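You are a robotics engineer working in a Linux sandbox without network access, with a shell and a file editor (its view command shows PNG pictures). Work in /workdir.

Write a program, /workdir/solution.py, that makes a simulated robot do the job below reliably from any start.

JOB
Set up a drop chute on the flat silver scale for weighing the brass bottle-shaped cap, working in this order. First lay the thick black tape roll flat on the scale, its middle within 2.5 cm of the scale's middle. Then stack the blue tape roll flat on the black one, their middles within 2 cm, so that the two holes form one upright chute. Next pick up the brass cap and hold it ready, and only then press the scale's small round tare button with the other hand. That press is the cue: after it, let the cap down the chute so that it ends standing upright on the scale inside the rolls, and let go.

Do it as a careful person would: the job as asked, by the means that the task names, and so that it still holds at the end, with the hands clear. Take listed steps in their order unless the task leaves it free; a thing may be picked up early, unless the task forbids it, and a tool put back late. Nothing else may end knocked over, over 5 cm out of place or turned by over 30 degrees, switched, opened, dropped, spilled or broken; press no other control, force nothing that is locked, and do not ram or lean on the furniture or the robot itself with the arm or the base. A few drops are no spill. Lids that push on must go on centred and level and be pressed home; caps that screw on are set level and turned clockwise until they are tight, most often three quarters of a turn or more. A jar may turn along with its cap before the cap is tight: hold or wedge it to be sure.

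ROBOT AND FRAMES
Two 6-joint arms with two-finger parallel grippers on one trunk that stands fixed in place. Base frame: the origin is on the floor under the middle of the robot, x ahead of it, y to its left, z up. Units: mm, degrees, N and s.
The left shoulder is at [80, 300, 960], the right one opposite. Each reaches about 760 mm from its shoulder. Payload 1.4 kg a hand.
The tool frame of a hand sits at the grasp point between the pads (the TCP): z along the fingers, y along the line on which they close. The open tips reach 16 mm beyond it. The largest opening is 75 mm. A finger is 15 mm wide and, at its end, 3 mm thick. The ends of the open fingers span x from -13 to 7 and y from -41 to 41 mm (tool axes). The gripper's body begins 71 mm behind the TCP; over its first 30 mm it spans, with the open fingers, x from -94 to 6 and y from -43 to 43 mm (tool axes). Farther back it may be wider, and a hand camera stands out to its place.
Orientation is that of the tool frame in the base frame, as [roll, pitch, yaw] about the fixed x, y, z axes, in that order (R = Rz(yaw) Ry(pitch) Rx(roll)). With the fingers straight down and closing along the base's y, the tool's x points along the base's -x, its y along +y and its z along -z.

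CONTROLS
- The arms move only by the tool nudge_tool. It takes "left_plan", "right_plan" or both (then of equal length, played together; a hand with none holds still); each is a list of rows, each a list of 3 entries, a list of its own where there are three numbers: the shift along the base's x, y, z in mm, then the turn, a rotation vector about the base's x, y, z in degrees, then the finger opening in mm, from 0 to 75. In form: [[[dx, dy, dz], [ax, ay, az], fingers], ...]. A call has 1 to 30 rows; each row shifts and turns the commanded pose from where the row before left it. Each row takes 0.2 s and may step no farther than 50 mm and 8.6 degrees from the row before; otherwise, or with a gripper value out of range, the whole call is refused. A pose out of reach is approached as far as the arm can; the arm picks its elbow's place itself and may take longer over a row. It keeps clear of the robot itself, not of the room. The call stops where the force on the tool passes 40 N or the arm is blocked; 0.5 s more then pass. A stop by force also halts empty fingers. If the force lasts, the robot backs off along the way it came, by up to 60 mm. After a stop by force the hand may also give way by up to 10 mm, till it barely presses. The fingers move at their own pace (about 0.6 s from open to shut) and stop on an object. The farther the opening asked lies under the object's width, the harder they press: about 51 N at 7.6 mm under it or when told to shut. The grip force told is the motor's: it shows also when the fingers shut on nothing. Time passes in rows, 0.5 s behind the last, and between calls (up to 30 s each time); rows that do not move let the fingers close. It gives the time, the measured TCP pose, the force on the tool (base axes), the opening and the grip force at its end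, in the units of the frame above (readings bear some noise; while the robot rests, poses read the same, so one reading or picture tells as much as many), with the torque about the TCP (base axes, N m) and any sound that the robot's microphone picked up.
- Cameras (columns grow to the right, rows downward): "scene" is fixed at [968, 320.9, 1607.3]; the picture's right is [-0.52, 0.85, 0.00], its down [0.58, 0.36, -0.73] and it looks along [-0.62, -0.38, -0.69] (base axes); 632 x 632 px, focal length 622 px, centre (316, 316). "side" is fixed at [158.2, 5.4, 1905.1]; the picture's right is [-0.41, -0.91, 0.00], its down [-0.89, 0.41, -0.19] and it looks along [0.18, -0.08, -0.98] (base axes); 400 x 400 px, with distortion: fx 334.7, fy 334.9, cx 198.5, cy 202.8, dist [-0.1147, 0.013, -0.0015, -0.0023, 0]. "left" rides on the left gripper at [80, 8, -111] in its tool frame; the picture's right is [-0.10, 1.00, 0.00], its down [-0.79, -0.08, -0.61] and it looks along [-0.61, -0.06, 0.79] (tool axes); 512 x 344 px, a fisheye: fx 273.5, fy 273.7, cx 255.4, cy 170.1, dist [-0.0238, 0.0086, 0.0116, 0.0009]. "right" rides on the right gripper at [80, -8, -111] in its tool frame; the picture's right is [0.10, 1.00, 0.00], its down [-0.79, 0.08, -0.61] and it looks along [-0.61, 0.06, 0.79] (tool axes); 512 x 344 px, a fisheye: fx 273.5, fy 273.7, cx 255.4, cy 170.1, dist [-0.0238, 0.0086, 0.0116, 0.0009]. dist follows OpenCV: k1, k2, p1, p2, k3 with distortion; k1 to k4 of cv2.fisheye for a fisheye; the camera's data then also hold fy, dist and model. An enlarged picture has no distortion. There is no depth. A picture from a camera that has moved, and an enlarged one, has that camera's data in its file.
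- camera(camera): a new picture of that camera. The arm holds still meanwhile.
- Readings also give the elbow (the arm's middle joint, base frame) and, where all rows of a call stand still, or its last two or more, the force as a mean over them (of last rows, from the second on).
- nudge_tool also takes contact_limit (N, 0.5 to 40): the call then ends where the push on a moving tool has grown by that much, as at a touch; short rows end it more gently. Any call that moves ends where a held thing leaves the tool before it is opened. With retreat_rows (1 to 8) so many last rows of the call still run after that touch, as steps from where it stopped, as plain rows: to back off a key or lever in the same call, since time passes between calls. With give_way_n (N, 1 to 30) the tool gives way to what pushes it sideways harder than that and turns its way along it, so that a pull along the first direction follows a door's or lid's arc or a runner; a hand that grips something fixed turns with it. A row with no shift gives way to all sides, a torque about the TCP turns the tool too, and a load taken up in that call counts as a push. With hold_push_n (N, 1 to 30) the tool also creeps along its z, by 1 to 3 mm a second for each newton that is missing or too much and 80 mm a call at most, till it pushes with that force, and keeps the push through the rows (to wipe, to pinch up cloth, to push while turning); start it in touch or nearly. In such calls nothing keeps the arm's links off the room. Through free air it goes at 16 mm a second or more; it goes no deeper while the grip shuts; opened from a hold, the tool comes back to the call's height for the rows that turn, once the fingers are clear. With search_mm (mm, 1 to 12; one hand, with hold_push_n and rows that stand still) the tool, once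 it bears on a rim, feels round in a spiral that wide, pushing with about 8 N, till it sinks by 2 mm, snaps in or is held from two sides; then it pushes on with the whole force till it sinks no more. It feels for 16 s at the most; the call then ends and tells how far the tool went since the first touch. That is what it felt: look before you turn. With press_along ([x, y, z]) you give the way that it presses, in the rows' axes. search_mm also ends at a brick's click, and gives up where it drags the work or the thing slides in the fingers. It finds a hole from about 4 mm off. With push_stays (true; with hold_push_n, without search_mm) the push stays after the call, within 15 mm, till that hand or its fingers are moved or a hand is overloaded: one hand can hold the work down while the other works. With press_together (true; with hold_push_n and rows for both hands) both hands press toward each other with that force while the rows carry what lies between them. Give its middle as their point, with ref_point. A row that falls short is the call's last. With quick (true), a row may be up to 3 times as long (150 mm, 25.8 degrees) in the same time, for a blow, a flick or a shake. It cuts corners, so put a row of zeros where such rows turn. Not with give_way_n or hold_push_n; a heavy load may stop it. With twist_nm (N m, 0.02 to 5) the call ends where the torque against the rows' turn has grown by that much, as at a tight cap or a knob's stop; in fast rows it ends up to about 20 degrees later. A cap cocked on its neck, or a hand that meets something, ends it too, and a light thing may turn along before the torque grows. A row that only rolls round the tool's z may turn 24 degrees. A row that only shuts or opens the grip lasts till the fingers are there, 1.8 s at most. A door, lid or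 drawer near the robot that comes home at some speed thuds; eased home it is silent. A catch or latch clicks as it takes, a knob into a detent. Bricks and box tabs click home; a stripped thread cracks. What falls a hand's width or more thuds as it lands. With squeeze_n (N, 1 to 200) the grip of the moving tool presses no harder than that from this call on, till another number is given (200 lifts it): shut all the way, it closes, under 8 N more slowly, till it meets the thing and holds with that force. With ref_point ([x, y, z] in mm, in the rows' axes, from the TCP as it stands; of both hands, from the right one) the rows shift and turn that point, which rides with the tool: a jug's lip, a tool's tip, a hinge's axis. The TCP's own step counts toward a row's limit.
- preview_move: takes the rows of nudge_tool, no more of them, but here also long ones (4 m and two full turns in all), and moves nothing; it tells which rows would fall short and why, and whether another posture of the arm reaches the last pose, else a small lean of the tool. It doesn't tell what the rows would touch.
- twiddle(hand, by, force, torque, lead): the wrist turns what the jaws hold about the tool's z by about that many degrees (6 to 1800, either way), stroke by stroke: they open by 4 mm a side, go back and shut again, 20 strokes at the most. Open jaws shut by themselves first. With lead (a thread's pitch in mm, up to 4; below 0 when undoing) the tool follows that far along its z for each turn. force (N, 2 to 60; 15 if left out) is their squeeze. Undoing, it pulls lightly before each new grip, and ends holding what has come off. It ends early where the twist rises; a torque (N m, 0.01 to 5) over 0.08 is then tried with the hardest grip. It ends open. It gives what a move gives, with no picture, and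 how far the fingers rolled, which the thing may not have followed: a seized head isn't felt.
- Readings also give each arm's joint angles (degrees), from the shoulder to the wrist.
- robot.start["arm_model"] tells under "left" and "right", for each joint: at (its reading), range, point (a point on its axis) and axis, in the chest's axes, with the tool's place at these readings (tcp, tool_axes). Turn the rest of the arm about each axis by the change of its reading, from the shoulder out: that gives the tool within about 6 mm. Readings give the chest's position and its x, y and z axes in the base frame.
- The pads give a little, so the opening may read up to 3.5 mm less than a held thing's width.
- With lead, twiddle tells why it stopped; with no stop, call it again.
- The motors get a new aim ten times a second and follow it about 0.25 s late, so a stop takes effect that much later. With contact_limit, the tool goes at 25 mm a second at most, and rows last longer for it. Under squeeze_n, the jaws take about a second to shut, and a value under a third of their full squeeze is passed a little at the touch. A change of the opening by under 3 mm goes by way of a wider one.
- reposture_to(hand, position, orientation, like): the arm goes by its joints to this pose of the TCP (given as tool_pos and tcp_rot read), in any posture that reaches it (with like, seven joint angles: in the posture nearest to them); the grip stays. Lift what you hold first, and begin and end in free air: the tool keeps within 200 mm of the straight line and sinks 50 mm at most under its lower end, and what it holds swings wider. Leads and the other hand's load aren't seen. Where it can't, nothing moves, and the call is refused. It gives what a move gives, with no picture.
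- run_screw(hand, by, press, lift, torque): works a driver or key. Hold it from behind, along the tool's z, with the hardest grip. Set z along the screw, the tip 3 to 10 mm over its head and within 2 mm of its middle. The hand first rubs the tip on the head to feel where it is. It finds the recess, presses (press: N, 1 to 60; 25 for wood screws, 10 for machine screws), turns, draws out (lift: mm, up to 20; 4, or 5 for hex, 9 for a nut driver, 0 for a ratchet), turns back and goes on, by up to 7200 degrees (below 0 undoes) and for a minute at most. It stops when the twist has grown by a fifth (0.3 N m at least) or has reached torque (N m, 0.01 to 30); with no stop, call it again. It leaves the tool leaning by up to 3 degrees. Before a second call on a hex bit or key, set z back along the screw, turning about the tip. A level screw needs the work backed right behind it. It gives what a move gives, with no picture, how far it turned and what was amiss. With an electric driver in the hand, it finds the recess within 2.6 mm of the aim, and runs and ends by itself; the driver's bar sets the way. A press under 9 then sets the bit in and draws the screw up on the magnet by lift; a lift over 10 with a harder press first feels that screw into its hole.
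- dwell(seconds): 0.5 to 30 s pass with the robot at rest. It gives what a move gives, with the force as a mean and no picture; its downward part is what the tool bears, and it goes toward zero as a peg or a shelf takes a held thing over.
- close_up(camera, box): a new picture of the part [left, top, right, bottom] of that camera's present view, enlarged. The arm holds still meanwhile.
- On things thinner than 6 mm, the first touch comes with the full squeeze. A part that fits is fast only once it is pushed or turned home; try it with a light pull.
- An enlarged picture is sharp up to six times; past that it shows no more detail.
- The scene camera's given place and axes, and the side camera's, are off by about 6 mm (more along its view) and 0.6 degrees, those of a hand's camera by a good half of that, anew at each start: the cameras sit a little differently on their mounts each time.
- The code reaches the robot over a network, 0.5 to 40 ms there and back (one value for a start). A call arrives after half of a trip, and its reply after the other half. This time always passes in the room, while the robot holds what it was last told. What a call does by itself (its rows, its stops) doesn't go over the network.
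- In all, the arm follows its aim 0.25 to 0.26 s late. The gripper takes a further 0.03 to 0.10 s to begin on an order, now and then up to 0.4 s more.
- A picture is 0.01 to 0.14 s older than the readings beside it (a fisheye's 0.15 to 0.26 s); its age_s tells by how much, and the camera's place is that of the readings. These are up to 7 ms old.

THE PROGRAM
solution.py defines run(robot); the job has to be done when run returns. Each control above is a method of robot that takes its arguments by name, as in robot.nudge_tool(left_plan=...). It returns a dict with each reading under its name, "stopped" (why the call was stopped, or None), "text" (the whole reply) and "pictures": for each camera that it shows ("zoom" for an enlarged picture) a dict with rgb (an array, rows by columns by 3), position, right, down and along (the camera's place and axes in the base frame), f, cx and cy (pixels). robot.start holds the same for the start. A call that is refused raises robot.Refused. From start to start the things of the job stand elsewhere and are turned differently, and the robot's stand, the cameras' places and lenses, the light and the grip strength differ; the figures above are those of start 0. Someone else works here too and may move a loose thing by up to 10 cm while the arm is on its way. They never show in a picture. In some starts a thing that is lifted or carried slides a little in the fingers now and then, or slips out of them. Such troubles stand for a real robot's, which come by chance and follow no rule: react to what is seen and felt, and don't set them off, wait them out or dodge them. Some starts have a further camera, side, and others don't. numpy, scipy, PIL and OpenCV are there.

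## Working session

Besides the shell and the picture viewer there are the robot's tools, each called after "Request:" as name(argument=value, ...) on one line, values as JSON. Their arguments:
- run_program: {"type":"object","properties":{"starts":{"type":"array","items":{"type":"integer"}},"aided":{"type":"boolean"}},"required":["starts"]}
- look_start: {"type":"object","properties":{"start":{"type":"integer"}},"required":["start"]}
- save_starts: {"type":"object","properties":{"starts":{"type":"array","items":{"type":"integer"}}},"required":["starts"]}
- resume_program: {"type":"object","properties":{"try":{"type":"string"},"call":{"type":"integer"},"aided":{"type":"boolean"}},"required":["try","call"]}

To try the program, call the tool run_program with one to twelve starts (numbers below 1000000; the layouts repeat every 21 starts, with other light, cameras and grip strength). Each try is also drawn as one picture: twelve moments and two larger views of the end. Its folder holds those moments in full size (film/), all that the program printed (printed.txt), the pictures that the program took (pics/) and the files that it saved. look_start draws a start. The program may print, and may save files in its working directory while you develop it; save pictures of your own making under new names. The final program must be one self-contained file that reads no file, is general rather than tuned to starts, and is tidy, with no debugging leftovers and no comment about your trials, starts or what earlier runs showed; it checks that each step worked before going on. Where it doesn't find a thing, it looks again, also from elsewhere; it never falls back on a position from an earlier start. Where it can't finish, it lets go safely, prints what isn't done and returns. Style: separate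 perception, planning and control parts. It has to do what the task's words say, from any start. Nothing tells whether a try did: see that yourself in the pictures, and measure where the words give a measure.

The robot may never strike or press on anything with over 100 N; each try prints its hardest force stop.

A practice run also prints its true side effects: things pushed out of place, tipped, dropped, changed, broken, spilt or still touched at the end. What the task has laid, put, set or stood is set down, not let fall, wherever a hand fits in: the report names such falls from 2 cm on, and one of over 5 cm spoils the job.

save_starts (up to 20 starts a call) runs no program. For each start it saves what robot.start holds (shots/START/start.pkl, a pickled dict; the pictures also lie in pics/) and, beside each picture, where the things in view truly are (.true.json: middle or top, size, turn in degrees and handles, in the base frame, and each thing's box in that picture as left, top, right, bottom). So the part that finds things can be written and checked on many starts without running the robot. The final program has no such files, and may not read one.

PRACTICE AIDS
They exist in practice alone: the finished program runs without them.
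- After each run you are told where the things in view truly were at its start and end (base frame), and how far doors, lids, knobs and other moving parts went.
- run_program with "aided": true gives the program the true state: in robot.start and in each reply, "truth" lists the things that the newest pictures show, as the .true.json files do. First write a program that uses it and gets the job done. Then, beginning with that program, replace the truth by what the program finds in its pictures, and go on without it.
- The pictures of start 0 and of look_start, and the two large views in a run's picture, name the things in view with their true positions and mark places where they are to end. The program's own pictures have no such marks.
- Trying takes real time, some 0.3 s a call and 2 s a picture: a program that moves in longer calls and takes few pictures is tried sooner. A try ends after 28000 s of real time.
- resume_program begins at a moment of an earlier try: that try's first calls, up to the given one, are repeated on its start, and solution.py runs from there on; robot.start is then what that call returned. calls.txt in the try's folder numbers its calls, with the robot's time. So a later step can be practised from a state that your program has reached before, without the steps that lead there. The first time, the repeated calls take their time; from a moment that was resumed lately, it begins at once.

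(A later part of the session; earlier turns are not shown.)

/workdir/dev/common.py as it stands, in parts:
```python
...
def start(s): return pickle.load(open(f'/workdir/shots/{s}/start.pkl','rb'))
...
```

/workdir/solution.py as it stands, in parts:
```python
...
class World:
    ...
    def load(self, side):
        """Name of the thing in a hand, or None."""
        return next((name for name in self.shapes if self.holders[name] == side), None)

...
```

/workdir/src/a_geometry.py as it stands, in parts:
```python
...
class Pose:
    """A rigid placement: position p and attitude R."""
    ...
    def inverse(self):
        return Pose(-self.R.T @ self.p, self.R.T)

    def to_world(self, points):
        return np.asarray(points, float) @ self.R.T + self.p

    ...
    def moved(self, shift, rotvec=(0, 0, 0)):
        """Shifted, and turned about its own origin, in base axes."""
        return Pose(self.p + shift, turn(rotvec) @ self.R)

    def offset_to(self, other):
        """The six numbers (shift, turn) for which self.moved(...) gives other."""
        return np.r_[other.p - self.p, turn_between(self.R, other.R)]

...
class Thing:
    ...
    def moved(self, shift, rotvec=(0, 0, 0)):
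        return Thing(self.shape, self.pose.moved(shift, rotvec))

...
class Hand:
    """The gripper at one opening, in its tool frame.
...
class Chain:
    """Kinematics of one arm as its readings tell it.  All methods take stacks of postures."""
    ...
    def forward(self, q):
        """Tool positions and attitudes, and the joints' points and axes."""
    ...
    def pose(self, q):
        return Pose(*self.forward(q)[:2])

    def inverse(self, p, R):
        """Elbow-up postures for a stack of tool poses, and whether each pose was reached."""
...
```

```bash
cd /workdir; cut -c1-210 runs/007_start4/log.txt
```

```text
  0 == prepare
  1 -- find  black roll scene True 2.2s
  2 -- find  blue roll scene True 1.9s
  3 -- find  scale scene True 8.6s
  4 -- find  brass cap scene True 1.8s
  5 -- find  start button 1 scene True 3.9s
  6 -- find  start button 2 scene True 3.8s
  6 LOOK scene   bla:0.99 blu:0.99 sca:1.00 bra:0.88 b1:0.87 b2:0.84 
  6 LOOK side   bla:0.94>[-4 -5 -0] blu:0.97>[-1 -4 -0]e[-5 -3 1]lean0/0 sca:0.99>[-3 -4 -0] bra:0.83>[-3 -4 0] b1:0.95>[-1 -3 0] b2:0.99>[-4 -4 0] 
  7 t16 l 8 cmd [-0.0 -0.0 125.9] lag [0.4 -0.1 -4.9] F [0 -0 -1] w 75.0 74.9  
  7 == park left
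  8 t18 l 9 cmd [-2.2 -8.0 79.9] lag [-0.5 0.4 4.5] F [2 1 3] w 75.0 74.9  
  9 LOOK left   bla:0.95 blu:0.00 sca:0.76 b1:0.98 b2:0.95 corr [-2.5 0.9 3.5 0.9 -0.1 -1.8]
 10 t21 r 8 cmd [0.0 0.0 125.1] lag [-1.4 -0.2 -3.7] F [-0 -1 -2] w 75.0 74.9  
 10 == park right
 11 t23 r 9 cmd [-17.4 -68.5 78.7] lag [0.9 0.0 3.9] F [1 -0 3] w 75.0 74.9  
 12 LOOK right   bla:0.50 blu:0.74 sca:0.80 bra:0.56 b1:0.87 b2:0.98 corr [1.1 6.0 -7.5 1.6 4.5 1.1]
 12 == pick_up black roll
 12 -- pick left black roll cost 0.03 at [431 304 940] az 0 tilt 50 roll -0 0.4s
 12 -- pick right black roll cost 0.11 at [384 269 943] az 77 tilt 55 roll -0 0.3s
 13 t26 l 3 cmd [0.0 0.0 0.0] lag [-0.1 0.0 0.0] F [2 1 2] w 46.0 45.9  
 14 t28 l 10 cmd [142.9 -66.5 -102.3] lag [-0.1 -0.3 6.3] F [-1 1 2] w 46.0 45.9  
 15 t30 l 4 cmd [0.1 0.3 -6.2] lag [-0.2 -0.1 -1.0] F [-1 1 1] w 46.0 45.9  
 16 LOOK scene   bla:1.00 blu:0.99 sca:1.00 bra:0.87 b1:0.87 b2:0.84 
 17 LOOK left   bla:0.98 sca:0.85 bra:0.82 b1:0.85 b2:0.90 corr [-0.5 0.8 -2.3 0.0 0.1 0.1]
 18 t32 l 6 cmd [1.3 -0.5 -26.8] lag [-0.1 0.1 -1.8] F [0 0 2] w 46.0 45.9  
 19 LOOK left   bla:0.70 sca:0.72 bra:0.95 b1:0.96 b2:0.72 corr [0.2 -0.7 -0.1 -0.0 -0.0 -0.1]
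 20 t34 l 5 cmd [-0.3 0.7 -18.1] lag [0.9 0.3 1.3] F [1 -0 2] w 46.0 45.9  
 21 LOOK left   bla:0.56 bra:1.00 b1:0.96 corr [0.1 -0.3 -0.4 0.1 0.1 -0.1]
 22 t35 l 3 cmd [-1.2 0.2 -1.0] lag [-0.4 -0.4 -2.3] F [1 0 2] w 46.0 45.9  
 23 t36 l 3 cmd [0.4 0.3 2.3] lag [-0.4 0.6 -2.4] F [1 -1 0] w 46.0 45.9  
 24 t38 l 3 cmd [0.4 -0.6 2.4] lag [-0.3 -0.7 -2.1] F [1 -1 -0] w 46.0 45.9  
 25 t39 l 3 cmd [0.3 0.7 2.1] lag [-0.5 0.3 -2.1] F [0 0 -2] w 46.0 45.9  
 26 t40 l 3 cmd [0.0 0.0 0.0] lag [-0.2 0.0 0.0] F [1 -0 -0] w 0.0 21.8  
 27 t42 l 7 cmd [-0.2 -0.0 40.0] lag [-8.8 -0.1 -13.8] F [-2 0 -4] w 0.0 21.8  
 28 LOOK scene   bla:0.98e[1 -0 -0]lean3/3 blu:0.99 sca:1.00 bra:0.87 b1:0.87 b2:0.84 
 29 LOOK left   bla:0.59e[2 -1 1]lean3/3 bra:1.00 b1:0.96 corr [0.3 0.0 -0.9 0.0 0.2 0.1]
 29 == set_down left
 29 -- place left -29.813275399065 0.0s
 30 t47 l 20 cmd [130.6 -316.5 23.6] lag [2.2 5.7 1.8] F [-7 4 -5] w 0.0 21.8  
 31 t48 l 4 cmd [-1.9 -5.7 -2.9] lag [1.0 1.2 1.2] F [-4 3 -3] w 0.0 21.8  
 32 LOOK scene   bla:0.93e[1 -2 1]lean1/1 blu:0.99 sca:0.96 bra:0.84 b1:0.87 b2:0.84 
 33 LOOK left   bla:0.51e[1 -2 0]lean1/1 blu:0.72 sca:0.93 bra:0.92 corr [0.1 -0.0 -0.5 0.7 0.0 0.1]
 34 t50 l 4 cmd [-1.7 -2.7 -0.5] lag [0.2 -0.2 0.3] F [5 -2 1] w 0.0 21.8  
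 35 t52 l 6 cmd [-0.0 0.1 -20.3] lag [-0.1 -0.1 -4.1] F [2 -2 -1] w 0.0 21.8  
 36 t53 l 3 cmd [0.1 0.1 4.1] lag [-0.3 -0.3 -4.0] F [3 -1 -1] w 0.0 21.8  
 37 t54 l 3 cmd [0.3 0.3 4.0] lag [0.0 0.0 -3.7] F [1 -1 -2] w 0.0 21.8  
 38 t56 l 3 cmd [-0.0 -0.0 3.7] lag [0.3 0.5 -3.6] F [-0 -0 -3] w 0.0 21.8  
 39 t57 l 3 cmd [-0.3 -0.5 3.6] lag [0.2 0.0 -2.4] F [2 0 -3] w 0.0 21.8  
 40 LOOK scene   bla:0.92e[1 -2 1]lean1/0 blu:0.99 sca:1.00 bra:0.85 b1:0.87 b2:0.84 
 41 LOOK left   bla:0.56e[1 -2 -0]lean0/0 blu:0.00 sca:0.92 bra:0.81 corr [-0.7 -0.5 -1.1 -0.1 0.0 -0.1]
 42 t59 l 6 cmd [0.2 0.9 -9.1] lag [-0.4 -0.6 4.3] F [6 -2 -2] w 0.0 21.8  
 43 t60 l 3 cmd [0.0 0.0 0.0] lag [2.9 -2.1 12.1] F [0 -0 -2] w 46.0 45.5  
 44 t63 l 8 cmd [-0.4 0.2 45.0] lag [4.6 -3.5 11.1] F [-2 1 -2] w 46.0 45.5  
 45 LOOK scene   bla:0.92 blu:0.99 sca:0.97 bra:0.86 b1:0.87 b2:0.84 
 46 LOOK left   bla:0.95 blu:0.89 bra:0.81 b1:0.89 corr [-0.3 -0.3 0.8 0.1 -0.0 -0.1]
 46 == park left
 47 t68 l 20 cmd [-269.8 387.1 54.6] lag [1.5 -0.3 6.0] F [0 -0 0] w 46.0 45.5  
 48 t69 l 4 cmd [-1.7 0.2 -6.1] lag [-0.6 0.4 0.9] F [2 -1 1] w 46.0 45.5  
 48 == pick_up blue roll
 48 -- pick left blue roll cost inf at [551 -282 924] az -121 tilt 20 roll -0 0.2s
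 48 -- pick right blue roll cost 0.13 at [508 -305 923] az -2 tilt 40 roll -0 0.5s
 49 t71 r 3 cmd [0.0 0.0 0.0] lag [0.1 0.0 0.0] F [1 1 1] w 46.0 45.9  
 50 t74 r 12 cmd [216.5 63.9 -100.4] lag [-3.7 1.1 -0.6] F [-5 -0 -2] w 46.0 45.9  
 51 LOOK scene   bla:0.96 blu:0.99 sca:0.98 bra:0.86 b1:0.87 b2:0.84 
 52 LOOK right   bla:0.52 blu:0.91 sca:0.64 b1:0.86 corr [-1.1 -4.9 1.1 -0.5 0.4 -0.4]
 53 t76 r 7 cmd [6.0 4.2 -30.4] lag [3.7 -1.6 7.0] F [-0 -1 1] w 46.0 45.9  
 54 t78 r 4 cmd [-3.7 1.7 -7.0] lag [-0.2 1.5 -1.6] F [-0 0 2] w 46.0 45.9  
 55 t79 r 3 cmd [0.2 -1.5 1.7] lag [-0.2 0.8 -1.7] F [-0 1 1] w 46.0 45.9  
 56 LOOK right   blu:0.79 b1:0.80 corr [0.1 0.7 0.0 -0.0 0.0 -0.0]
 57 t81 r 5 cmd [0.2 -1.7 -18.4] lag [0.7 -1.0 2.9] F [0 0 2] w 46.0 45.9  
 58 t82 r 3 cmd [-0.7 1.1 -2.9] lag [0.4 -1.1 -0.4] F [-0 -1 2] w 46.0 45.9  
 59 LOOK right   blu:0.00 b1:0.67 corr [-0.0 0.1 0.1 -0.0 -0.0 0.0]
 60 t84 r 3 cmd [0.0 0.0 0.0] lag [-0.1 0.0 0.0] F [1 1 2] w 0.0 18.8  
 61 t85 r 7 cmd [-0.6 0.0 40.1] lag [-3.8 0.9 -19.3] F [0 0 -3] w 0.0 18.8  
 62 LOOK scene   bla:0.96 blu:0.99e[0 -2 -0]lean3/3 sca:0.98 bra:0.87 b1:0.87 b2:0.84 
 63 LOOK right   blu:0.82e[1 -2 0]lean3/3 corr [0.0 0.2 -0.3 -0.0 0.1 0.0]
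 63 == set_down right
 63 -- place right 20.75199670881382 0.0s
 64 t90 r 17 cmd [31.3 215.5 76.3] lag [0.4 -3.2 11.1] F [-5 -3 -4] w 0.0 18.8  
 65 t91 r 5 cmd [-0.3 3.3 -11.6] lag [-0.2 -0.1 3.4] F [0 0 1] w 0.0 18.8  
 66 LOOK scene   bla:0.80 blu:0.97e[3 -1 1]lean0/1 sca:1.00 bra:0.86 b1:0.87 b2:0.84 
 67 LOOK right   bla:0.84 blu:0.80e[2 -1 0]lean1/1 b1:0.92 corr [-2.2 -0.2 -0.8 -0.2 0.2 0.1]
 68 t93 r 3 cmd [2.7 1.6 -3.3] lag [-0.9 -0.5 -6.6] F [-7 -3 -4] w 0.0 18.8  
 69 t94 r 4 cmd [0.9 0.5 6.6] lag [0.3 0.4 -3.0] F [-3 -1 -5] w 0.0 18.8  
 70 t96 r 3 cmd [-0.3 -0.4 2.9] lag [1.7 0.9 -1.7] F [4 2 1] w 0.0 18.8  
 71 t97 r 3 cmd [-1.7 -0.9 1.7] lag [1.5 1.2 -1.5] F [5 1 -0] w 0.0 18.8  
 72 t98 r 5 cmd [-1.3 -1.2 -18.5] lag [-0.6 -0.3 -0.7] F [6 2 1] w 0.0 18.8  
 73 LOOK scene   blu:1.00e[3 -1 1]lean1/1 sca:1.00 bra:0.87 b1:0.86 b2:0.84 
 74 LOOK right   blu:0.83e[2 -1 0]lean1/1 sca:0.76 b1:1.00 b2:0.78 corr [0.2 -0.1 -1.3 -0.1 0.2 0.1]
 75 t100 r 6 cmd [0.7 0.1 -11.0] lag [0.7 1.4 4.4] F [6 2 2] w 0.0 18.8  
 76 t102 r 3 cmd [0.0 0.0 0.0] lag [0.7 0.1 1.1] F [6 3 1] w 46.0 45.5  
 77 t104 r 7 cmd [-0.4 -0.2 45.0] lag [-0.4 -0.3 9.8] F [-6 -3 -3] w 46.0 45.5  
 78 LOOK scene   bla:0.71>[-29 1 0]e[-27 -0 -0]lean0/0 blu:1.00 sca:1.00 bra:0.87 b1:0.87 b2:0.84 
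 79 LOOK right   blu:0.92 bra:0.23 b1:0.90 b2:0.95 corr [-0.5 0.2 0.4 -0.0 -0.2 0.1]
 79 == park right
 80 t108 r 17 cmd [-250.3 -292.5 32.1] lag [1.1 -0.5 -2.5] F [1 0 1] w 46.0 45.5  
 81 LOOK scene zoom  bla:0.50e[-27 1 -0]lean0/0 blu:1.00 sca:0.96 
 81 == pick_up brass cap
 81 -- pick left brass cap cost 0.10 at [615 111 981] az -19 tilt 55 roll 0 0.2s
 81 -- pick right brass cap cost 0.30 at [614 107 979] az 22 tilt 65 roll 0 0.1s
 82 t110 l 3 cmd [0.0 0.0 0.0] lag [0.0 0.0 -0.2] F [2 0 2] w 40.0 39.6  
 83 t114 l 18 cmd [325.9 -258.9 -54.4] lag [-3.4 2.1 0.2] F [-4 2 -1] w 40.0 39.6  
 84 LOOK scene   bla:0.67e[-27 1 -0]lean0/0 blu:1.00 sca:1.00 bra:0.89 b1:0.87 b2:0.84 
 85 LOOK left   blu:0.90 bra:0.89 b1:0.88 b2:1.00 corr [-0.3 0.1 1.3 0.1 0.1 -0.0]
 86 t116 l 6 cmd [3.9 -2.3 -26.6] lag [1.9 -1.0 7.5] F [1 0 2] w 40.0 39.6  
 87 t118 l 4 cmd [-1.9 1.0 -7.4] lag [0.7 -1.6 -2.2] F [-4 1 -1] w 40.0 39.6  
 88 t119 l 3 cmd [-0.7 1.6 2.2] lag [1.2 -0.6 -2.2] F [-1 -0 0] w 40.0 39.6  
 89 t120 l 3 cmd [-1.2 0.6 2.2] lag [-1.1 0.8 -4.5] F [-4 1 -1] w 40.0 39.6  
 90 t121 l 3 cmd [1.1 -0.8 4.6] lag [-0.7 -0.2 -3.7] F [-1 -0 -1] w 40.0 39.6  
 91 LOOK left   sca:0.56 bra:0.99 b1:0.63 b2:0.97 corr [-0.2 -1.3 -0.4 -0.0 0.0 -0.1]
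 92 t123 l 5 cmd [1.0 1.5 -15.9] lag [0.7 -2.0 7.2] F [2 -1 2] w 40.0 39.6  
 93 t124 l 4 cmd [-0.7 2.0 -7.2] lag [-0.2 0.1 -2.0] F [2 -1 1] w 40.0 39.6  
 94 LOOK left   sca:0.60 bra:0.90 b1:0.00 b2:0.98 corr [-0.1 -0.5 0.0 -0.0 -0.0 -0.0]
 95 t126 l 3 cmd [0.3 0.4 2.0] lag [-0.3 -0.3 -1.9] F [-2 -0 -2] w 40.0 39.6  
 96 t127 l 3 cmd [0.3 0.3 1.9] lag [-0.3 -0.2 -1.8] F [-2 -0 -2] w 40.0 39.6  
 97 t128 l 3 cmd [0.3 0.2 1.8] lag [-0.8 0.7 -1.8] F [-4 0 -3] w 40.0 39.6  
 98 t129 l 3 cmd [0.8 -0.7 1.8] lag [0.4 0.3 3.4] F [-4 1 -2] w 40.0 39.6  
 99 t131 l 3 cmd [0.0 0.0 0.0] lag [0.1 0.1 0.1] F [-3 -0 -0] w 0.0 13.9  
100 t133 l 7 cmd [-0.3 0.1 40.0] lag [-7.0 2.5 -15.0] F [-6 1 -5] w 0.0 13.9  
101 LOOK scene   bla:0.67e[-27 1 -0]lean0/0 blu:1.00 sca:1.00 bra:0.94e[2 -1 1]lean3/3 b1:0.87 b2:0.84 
102 LOOK left   blu:0.77 sca:0.60 bra:0.89e[2 -1 1]lean3/3 b1:0.79 b2:0.96 corr [-0.5 -0.5 -0.2 0.1 0.2 -0.0]
102 == press_tare right
102 -- touch right cost 0.24 at [439 -110 936] az 27 tilt 45 roll 0 0.7s
103 t135 r 3 cmd [0.0 0.0 0.0] lag [-1.0 0.4 -0.4] F [1 -1 2] w 0.0 0.0  
104 t139 r 15 cmd [144.9 278.3 -97.9] lag [0.5 -2.4 4.7] F [-1 -1 2] w 0.0 0.0  
105 t140 r 4 cmd [-0.5 2.4 -4.8] lag [1.9 1.2 2.0] F [1 -0 1] w 0.0 0.0  
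106 LOOK scene   bla:0.68e[-27 1 -0]lean0/0 blu:1.00 sca:1.00 bra:0.90e[2 -1 1]lean3/3 b1:0.88 b2:0.84 
107 LOOK right   bla:0.36e[-27 1 -0]lean0/0 sca:0.76 bra:0.72e[2 -1 1]lean4/3 b1:0.97 b2:0.92 corr [-0.3 -0.5 -0.2 -0.2 -0.1 0.1]
108 t143 r 6 cmd [-1.4 -0.5 -26.9] lag [-0.9 1.7 -0.3] F [-0 -1 2] w 0.0 0.0  
109 t144 r 3 cmd [0.9 -1.8 0.3] lag [-0.6 0.5 -0.2] F [-1 -0 2] w 0.0 0.0  
110 LOOK right   sca:0.71 bra:-e[2 -1 1]lean3/3 b1:0.94 b2:0.88 corr [-0.1 0.4 -0.1 0.0 -0.0 0.1]
111 t146 r 4 cmd [0.8 -0.9 -8.7] lag [-0.8 -0.2 0.6] F [-1 -0 2] w 0.0 0.0  
112 LOOK right   sca:0.70 bra:-e[2 -1 1]lean3/3 b1:0.89 b2:0.88 corr [-0.1 0.4 -0.2 -0.0 -0.0 0.1]
113 t147 r 3 cmd [0.0 0.0 -6.0] lag [0.3 0.5 1.2] F [0 1 3] w 0.0 0.0  
114 t148 r 3 cmd [0.0 0.0 -2.0] lag [1.0 0.4 1.7] F [-1 -0 2] w 0.0 0.0  {'heard': 'click'}
115 t149 r 3 cmd [0.0 0.0 -2.0] lag [0.7 0.6 1.8] F [-0 0 4] w 0.0 0.0  
116 t150 r 3 cmd [0.0 0.0 -2.0] lag [2.2 0.6 1.5] F [-0 -0 3] w 0.0 0.0  
117 t152 r 3 cmd [0.0 0.0 -2.0] lag [1.8 1.3 1.7] F [0 0 3] w 0.0 0.0  {'heard': 'click'}
118 t154 r 7 cmd [-5.5 -3.7 39.8] lag [-5.8 -3.4 -19.9] F [-1 0 -2] w 0.0 0.0  
119 LOOK right   sca:0.72 bra:-e[2 -1 1]lean3/3 b1:0.91 b2:0.95 corr [-0.4 0.3 -0.4 0.0 0.1 0.1]
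119 == park right
120 t157 r 15 cmd [-139.4 -275.4 121.1] lag [0.2 -1.5 4.1] F [0 1 -3] w 0.0 0.0  
121 LOOK scene zoom  bla:0.54e[-27 1 -0]lean1/0 blu:1.00 sca:0.96 bra:-e[3 -1 1]lean3/3 
121 == set_down left
121 -- place left -36.68149615568359 0.0s
122 t163 l 21 cmd [-83.6 -160.6 81.2] lag [-0.6 3.8 -3.2] F [-4 3 -4] w 0.0 13.9  
123 t164 l 4 cmd [0.1 -4.6 3.4] lag [1.3 -0.5 1.4] F [-5 3 -5] w 0.0 13.9  
124 LOOK scene   bla:0.65e[-27 1 -0]lean1/0 blu:0.99 sca:1.00 bra:0.78e[2 -1 1]lean0/1 b1:0.87 b2:0.84 
125 LOOK left   blu:0.97 bra:0.71e[1 -1 1]lean1/1 b1:0.93 corr [-0.2 0.7 -0.9 0.2 0.1 0.0]
126 t167 l 10 cmd [-0.2 -1.0 -80.5] lag [2.8 -1.8 -6.8] F [5 -3 -0] w 0.0 13.9  
127 t168 l 4 cmd [-2.9 1.8 6.6] lag [1.6 -0.3 -3.0] F [5 -4 -1] w 0.0 13.9  
128 t170 l 3 cmd [-1.6 0.3 3.0] lag [0.1 -0.1 0.1] F [4 -3 -2] w 0.0 13.9  
129 LOOK scene   bla:0.65e[-28 1 -0]lean1/0 blu:1.00 sca:1.00 bra:-e[2 -2 2]lean0/1 b1:0.88 b2:0.84 
130 LOOK left   blu:0.00 sca:0.95 bra:-e[2 -1 2]lean0/1 corr [0.3 0.5 -0.9 0.1 -0.0 0.1]
131 t172 l 7 cmd [-0.2 -0.4 -12.3] lag [-0.7 1.1 4.9] F [6 -5 -0] w 0.0 13.9  
132 t173 l 3 cmd [0.0 0.0 0.0] lag [3.7 -2.6 10.1] F [5 -4 0] w 40.0 39.9  
133 t176 l 8 cmd [-0.2 0.2 45.0] lag [0.5 -1.8 10.6] F [-2 3 -3] w 40.0 39.9  
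134 LOOK scene   bla:0.58e[-27 1 -0]lean1/0 blu:0.99 sca:1.00 bra:0.79 b1:0.87 b2:0.84 
135 LOOK left   blu:1.00 bra:0.94 b1:0.93 corr [-0.3 -0.3 0.3 -0.0 -0.0 0.0]
135 == park left
136 t181 l 20 cmd [-239.8 419.8 11.2] lag [2.2 0.5 3.9] F [1 -0 0] w 40.0 39.9  
137 LOOK scene zoom  bla:0.56e[-27 1 -0]lean1/0 blu:1.00 sca:0.84 bra:0.61 
```

View /workdir/runs/007_start4/film.png

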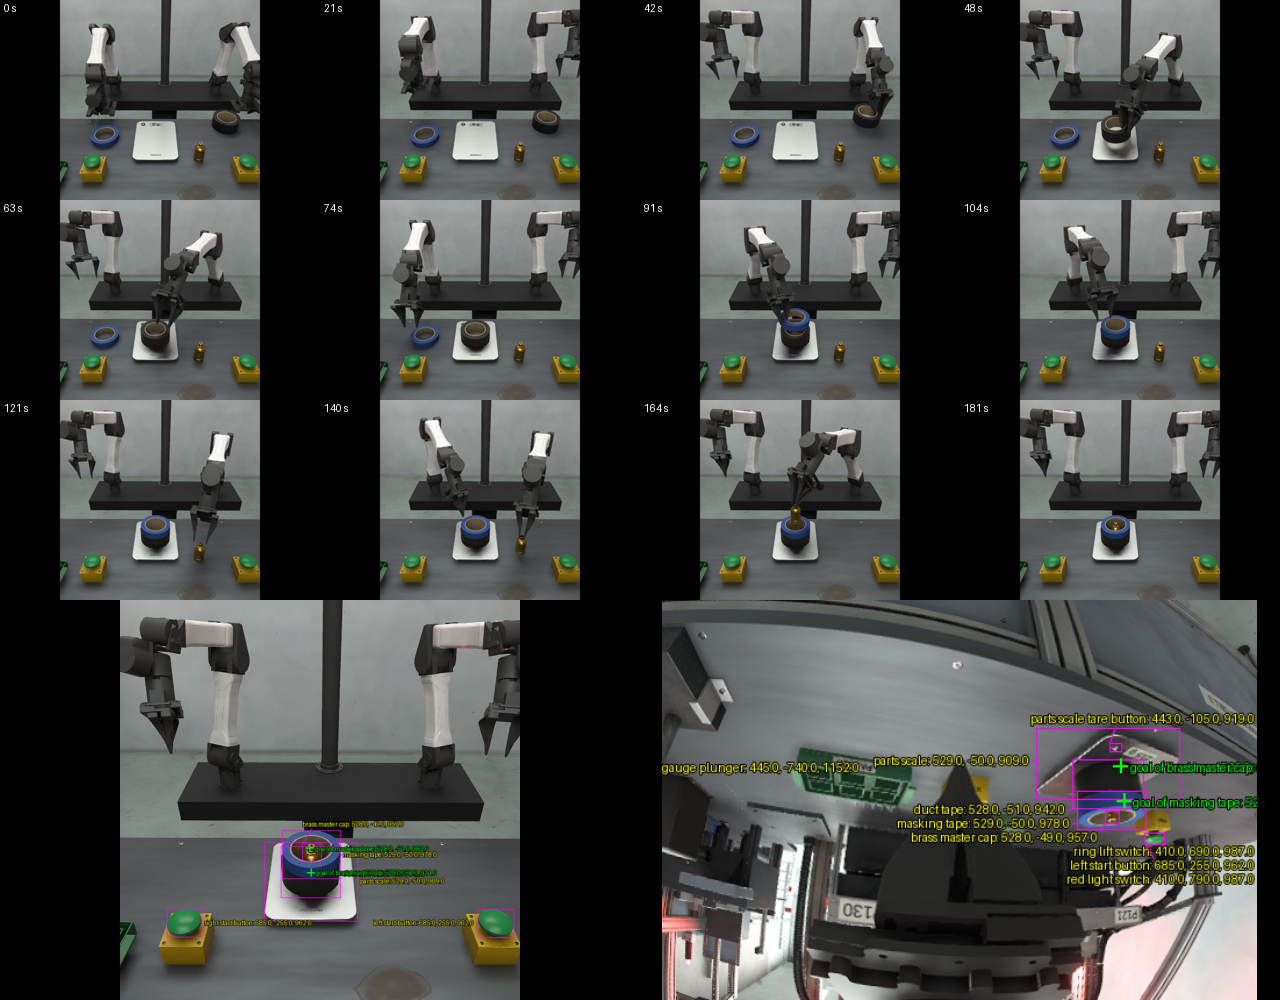

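```bash
cd /workdir/runs/007_start4; python - <<'E'
from PIL import Image
def c(f,b=None,w=640):
    i=Image.open(f); i=i.crop(b) if b else i; return i.resize((w,int(w*i.height/i.width)),Image.LANCZOS)
ims=[c('o078_scene.jpg',(430,560,830,960)),c('o137_scene.jpg'),c('o081_scene.jpg'),c('o059_right.jpg'),c('o094_left.jpg'),c('o112_right.jpg'),c('o119_right.jpg'),c('o130_left.jpg'),c('o041_left.jpg')]
m=Image.new('RGB',(1920,1500))
for k,i in enumerate(ims): m.paste(i,(640*(k%3),[0,640,1070][k//3]))
m.save('/workdir/dev/v.png')
E
```

```text
(no output)
```

View /workdir/dev/v.png

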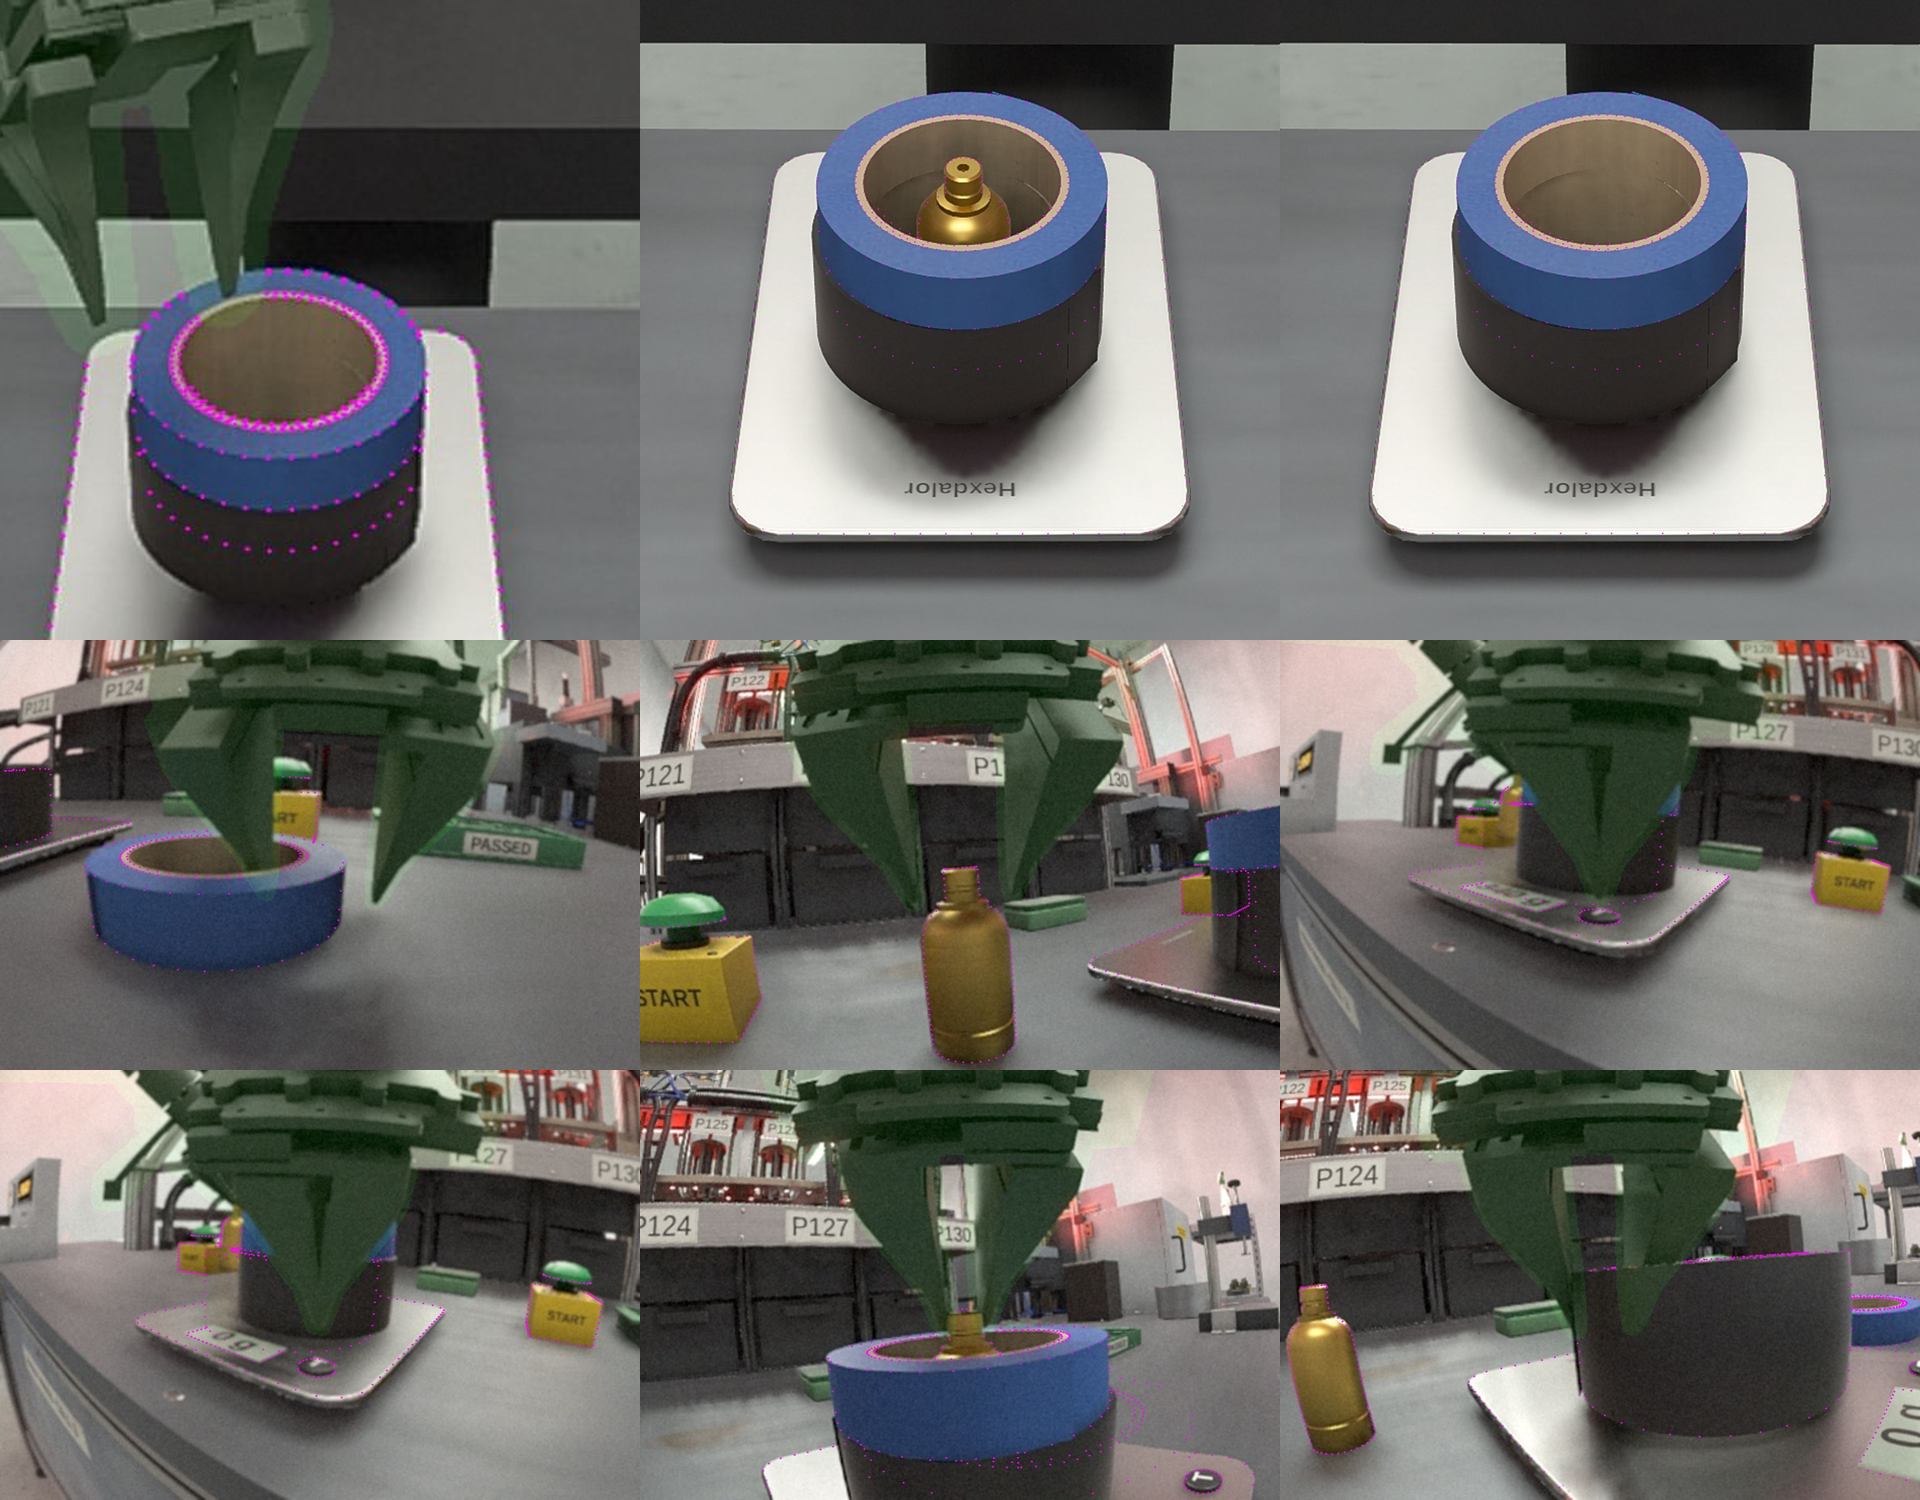

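```bash
cd /workdir; sed -n 108,122p runs/007_start4/calls.txt | cut -c1-200; cat src/a_geometry.py > solution.py; python - <<'E' >> solution.py
import pickle,numpy as np
d=pickle.load(open('/workdir/shots/4/start.pkl','rb'))
print('MODEL=',repr(d['arm_model']['right']))
print('''
def f(v,n=1): return '['+' '.join(f'{x:.{n}f}' for x in np.ravel(v))+']'
def run(robot):
    ch=Chain(MODEL,Pose([0,0,960])); Z=[0,0,0]
    def send(d,w=Z,**k): return robot.nudge_tool(right_plan=[[list(d),list(w),0],[Z,Z,0],[Z,Z,0]],**k)
    def show(r):
        P=Pose(r['right_tool_pos'],Rotation.from_euler('xyz',r['right_tcp_rot'],degrees=True).as_matrix()); q=np.array(r['right_joint angles'])[Chain.JOINTS]
        p,R,pts,ax=ch.forward(q); F=np.array(r['right_mean force']); T=np.array(r['right_ft_torque'])
        tau=np.cross(ax,p-pts)@F/1000+ax@T
        qc=ch.inverse(cmd.p[None],cmd.R[None])[0][0]
        b=[t['now'] for t in r['truth'] if 'tare' in t['name']]
        print('tip',f(P.to_world(Hand.TIP)),'F',f(F),'dq',f(q-qc),'tau',f(tau,2),b,r.get('heard',''),r['stopped'] or '')
    r=send(Z); cmd=Pose(r['right_tool_pos'],Rotation.from_euler('xyz',r['right_tcp_rot'],degrees=True).as_matrix()); show(r)
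    K=np.array([80,80,80,10,10,10.]); q=np.array(r['right_joint angles'])[Chain.JOINTS]
    cmd=cmd.moved([0,0,-6]); r=send([0,0,-6]); show(r)
    p,R,pts,ax=ch.forward(q); tip=Pose(p,R).to_world(Hand.TIP); J=np.cross(ax,tip-pts)/1000
    dq=np.degrees(J@[0,0,-1.]/K); step=ch.pose(q).offset_to(ch.pose(q+dq)); print('step',f(step,2))
    for k in range(12):
        cmd=cmd.moved(step[:3],step[3:]); r=send(step[:3].tolist(),step[3:].tolist()); show(r)
    for k in range(5):
        cmd=cmd.moved(-3*step[:3],-3*step[3:]); r=send((-3*step[:3]).tolist(),(-3*step[3:]).tolist()); show(r)
''')
E
```

```text
108 142.7 s nudge_tool
109 143.8 s nudge_tool
110 143.8 s camera
111 145.6 s nudge_tool
112 145.6 s camera
113 147.1 s nudge_tool
114 148.2 s nudge_tool
115 149.3 s nudge_tool
116 150.4 s nudge_tool
117 151.5 s nudge_tool
118 153.5 s nudge_tool
119 153.5 s camera
120 157.4 s nudge_tool
121 157.5 s close_up
122 162.6 s nudge_tool
```

Request:
resume_program(try="007_start4", call=112, aided=true)

```text
start 4: the program ran to its end; ended at 167 s after 19 calls; force stops 0; side effects: cap master is still touched; picture: runs/008_start4/film.png
truly, at the start (base frame, mm): duct tape middle [427.0, 258.0, 924.0], turned -176.0 degrees; parts scale middle [529.0, -50.0, 909.0], turned -90.0 degrees; masking tape middle [511.0, -257.0, 912.0], turned -122.0 degrees; brass master cap middle [618.0, 110.0, 939.0], turned -40.0 degrees; parts scale tare button middle [443.0, -105.0, 919.0], slid to -0.0 (shut 0.0, open 2.0); right start button middle [685.0, -255.0, 962.0], slid to -0.0 (shut 0.0, open 4.0); left start button middle [685.0, 255.0, 962.0], slid to -0.0 (shut 0.0, open 4.0); pocket tray middle [718.0, -460.0, 915.0], turned -93.0 degrees
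truly, at the end (base frame, mm): duct tape middle [528.0, -51.0, 942.0], turned 156.0 degrees; parts scale middle [529.0, -50.0, 909.0], turned -90.0 degrees; masking tape middle [529.0, -50.0, 978.0], turned -103.0 degrees; brass master cap middle [610.0, 114.0, 964.0], turned -40.0 degrees; parts scale tare button middle [443.0, -105.0, 919.0], slid to -0.0 (shut 0.0, open 2.0); left start button middle [685.0, 255.0, 962.0], slid to -0.0 (shut 0.0, open 4.0); right start button middle [685.0, -255.0, 962.0], slid to -0.0 (shut 0.0, open 4.0); scouring sponge middle [853.0, -100.0, 916.0]; pocket tray middle [718.0, -460.0, 915.0], turned -93.0 degrees
truly, parts that move: parts scale tare button slides from 0 (shut) to 2 (open) mm: -0 at the start, -0 to 2 on the way, -0 at the end; right start button slides from 0 (shut) to 4 (open) mm: -0 at the start, -0 to -0 on the way, -0 at the end; left start button slides from 0 (shut) to 4 (open) mm: -0 at the start, -0 to -0 on the way, -0 at the end
tip [441.3 -94.1 944.1] F [-0.7 0.2 1.7] dq [0.0 -0.0 -0.0 -0.0 0.0 -0.0] tau [0.21 -0.62 -0.48 -0.11 -0.06 -0.02] [-0.0]  
tip [441.4 -93.7 939.1] F [-0.1 0.1 2.9] dq [0.0 -0.0 -0.1 0.1 0.0 -0.0] tau [0.08 -1.07 -1.02 -0.34 -0.00 -0.06] [0.1]  
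step [-3.96 -2.14 -6.65 -0.74 1.35 0.01]
tip [440.9 -93.1 937.6] F [-1.9 -1.0 2.1] dq [0.1 -0.4 -0.1 -1.2 0.0 0.2] tau [0.10 -0.80 -0.22 0.10 -0.06 -0.07] [1.2] click 
tip [440.9 -93.8 936.5] F [-1.4 -0.7 3.5] dq [0.0 -0.7 0.0 -2.5 0.1 0.2] tau [0.04 -1.29 -0.86 -0.16 -0.02 -0.01] [2.0]  
tip [440.7 -93.9 936.0] F [-3.4 -1.3 4.3] dq [0.0 -1.0 -0.2 -3.5 -0.0 0.1] tau [0.17 -1.70 -0.70 0.01 -0.04 0.03] [2.0]  
tip [440.9 -93.6 935.4] F [-0.9 -0.1 6.5] dq [0.0 -1.3 -0.6 -4.2 -0.0 0.3] tau [0.12 -2.49 -2.20 -0.73 -0.00 -0.03] [2.0]  
tip [440.4 -93.6 934.9] F [-4.0 -1.9 5.8] dq [0.0 -1.6 -1.0 -4.6 -0.0 0.3] tau [0.13 -2.29 -1.05 -0.06 0.01 -0.06] [2.0]  
tip [440.3 -93.6 934.4] F [-3.2 -0.5 8.8] dq [-0.1 -2.1 -1.4 -5.4 -0.3 0.3] tau [0.40 -3.41 -2.50 -0.67 -0.11 0.05] [2.0]  
tip [440.1 -93.6 934.1] F [-2.8 -1.4 9.2] dq [0.0 -2.6 -1.6 -5.9 -0.2 0.4] tau [0.03 -3.62 -2.69 -0.77 0.01 0.01] [2.0]  
tip [439.7 -92.6 933.2] F [-5.0 -3.1 11.3] dq [0.1 -3.0 -2.0 -6.4 -0.2 0.5] tau [-0.14 -4.45 -2.74 -0.57 0.04 0.01] [2.0]  
tip [440.2 -93.4 932.5] F [-5.7 -2.5 12.8] dq [0.0 -3.4 -2.4 -6.8 -0.3 0.5] tau [0.17 -4.98 -3.17 -0.67 -0.07 0.06] [2.0]  
tip [439.8 -93.4 931.9] F [-6.0 -2.6 15.3] dq [0.0 -4.0 -2.8 -7.3 -0.3 0.5] tau [0.24 -5.89 -3.95 -0.87 -0.09 0.03] [2.0]  
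tip [439.7 -93.1 931.2] F [-7.0 -3.3 16.2] dq [-0.1 -4.5 -3.3 -7.5 -0.5 0.5] tau [0.21 -6.31 -4.03 -0.83 -0.07 -0.01] [2.0]  
tip [439.2 -92.3 929.9] F [-7.2 -4.2 18.6] dq [0.1 -5.0 -3.5 -8.0 -0.3 0.6] tau [-0.08 -7.17 -4.66 -0.97 0.02 -0.02] [2.0]  
tip [440.3 -93.4 932.4] F [-4.3 -1.2 14.9] dq [-0.1 -3.1 -3.0 -6.1 -0.3 0.5] tau [0.39 -5.71 -4.33 -1.17 -0.13 0.07] [2.0]  
tip [440.2 -93.3 934.6] F [-0.4 0.0 10.0] dq [0.0 -1.8 -2.0 -4.6 -0.1 0.3] tau [0.11 -3.86 -3.63 -1.29 -0.05 -0.00] [2.0]  
tip [441.2 -93.8 936.1] F [0.8 0.7 5.9] dq [0.0 -0.6 -1.0 -2.4 -0.0 0.3] tau [0.12 -2.26 -2.46 -0.97 -0.06 0.03] [2.0]  
tip [442.4 -93.3 937.8] F [0.3 0.4 1.2] dq [-0.1 0.4 -0.3 0.1 -0.1 0.4] tau [0.09 -0.42 -0.52 -0.20 -0.01 -0.03] [1.6]  
tip [450.9 -89.5 947.0] F [-1.8 -0.5 -2.9] dq [-0.1 1.1 0.3 0.8 0.0 0.2] tau [0.20 1.25 1.69 0.85 -0.07 -0.03] [-0.0]
```

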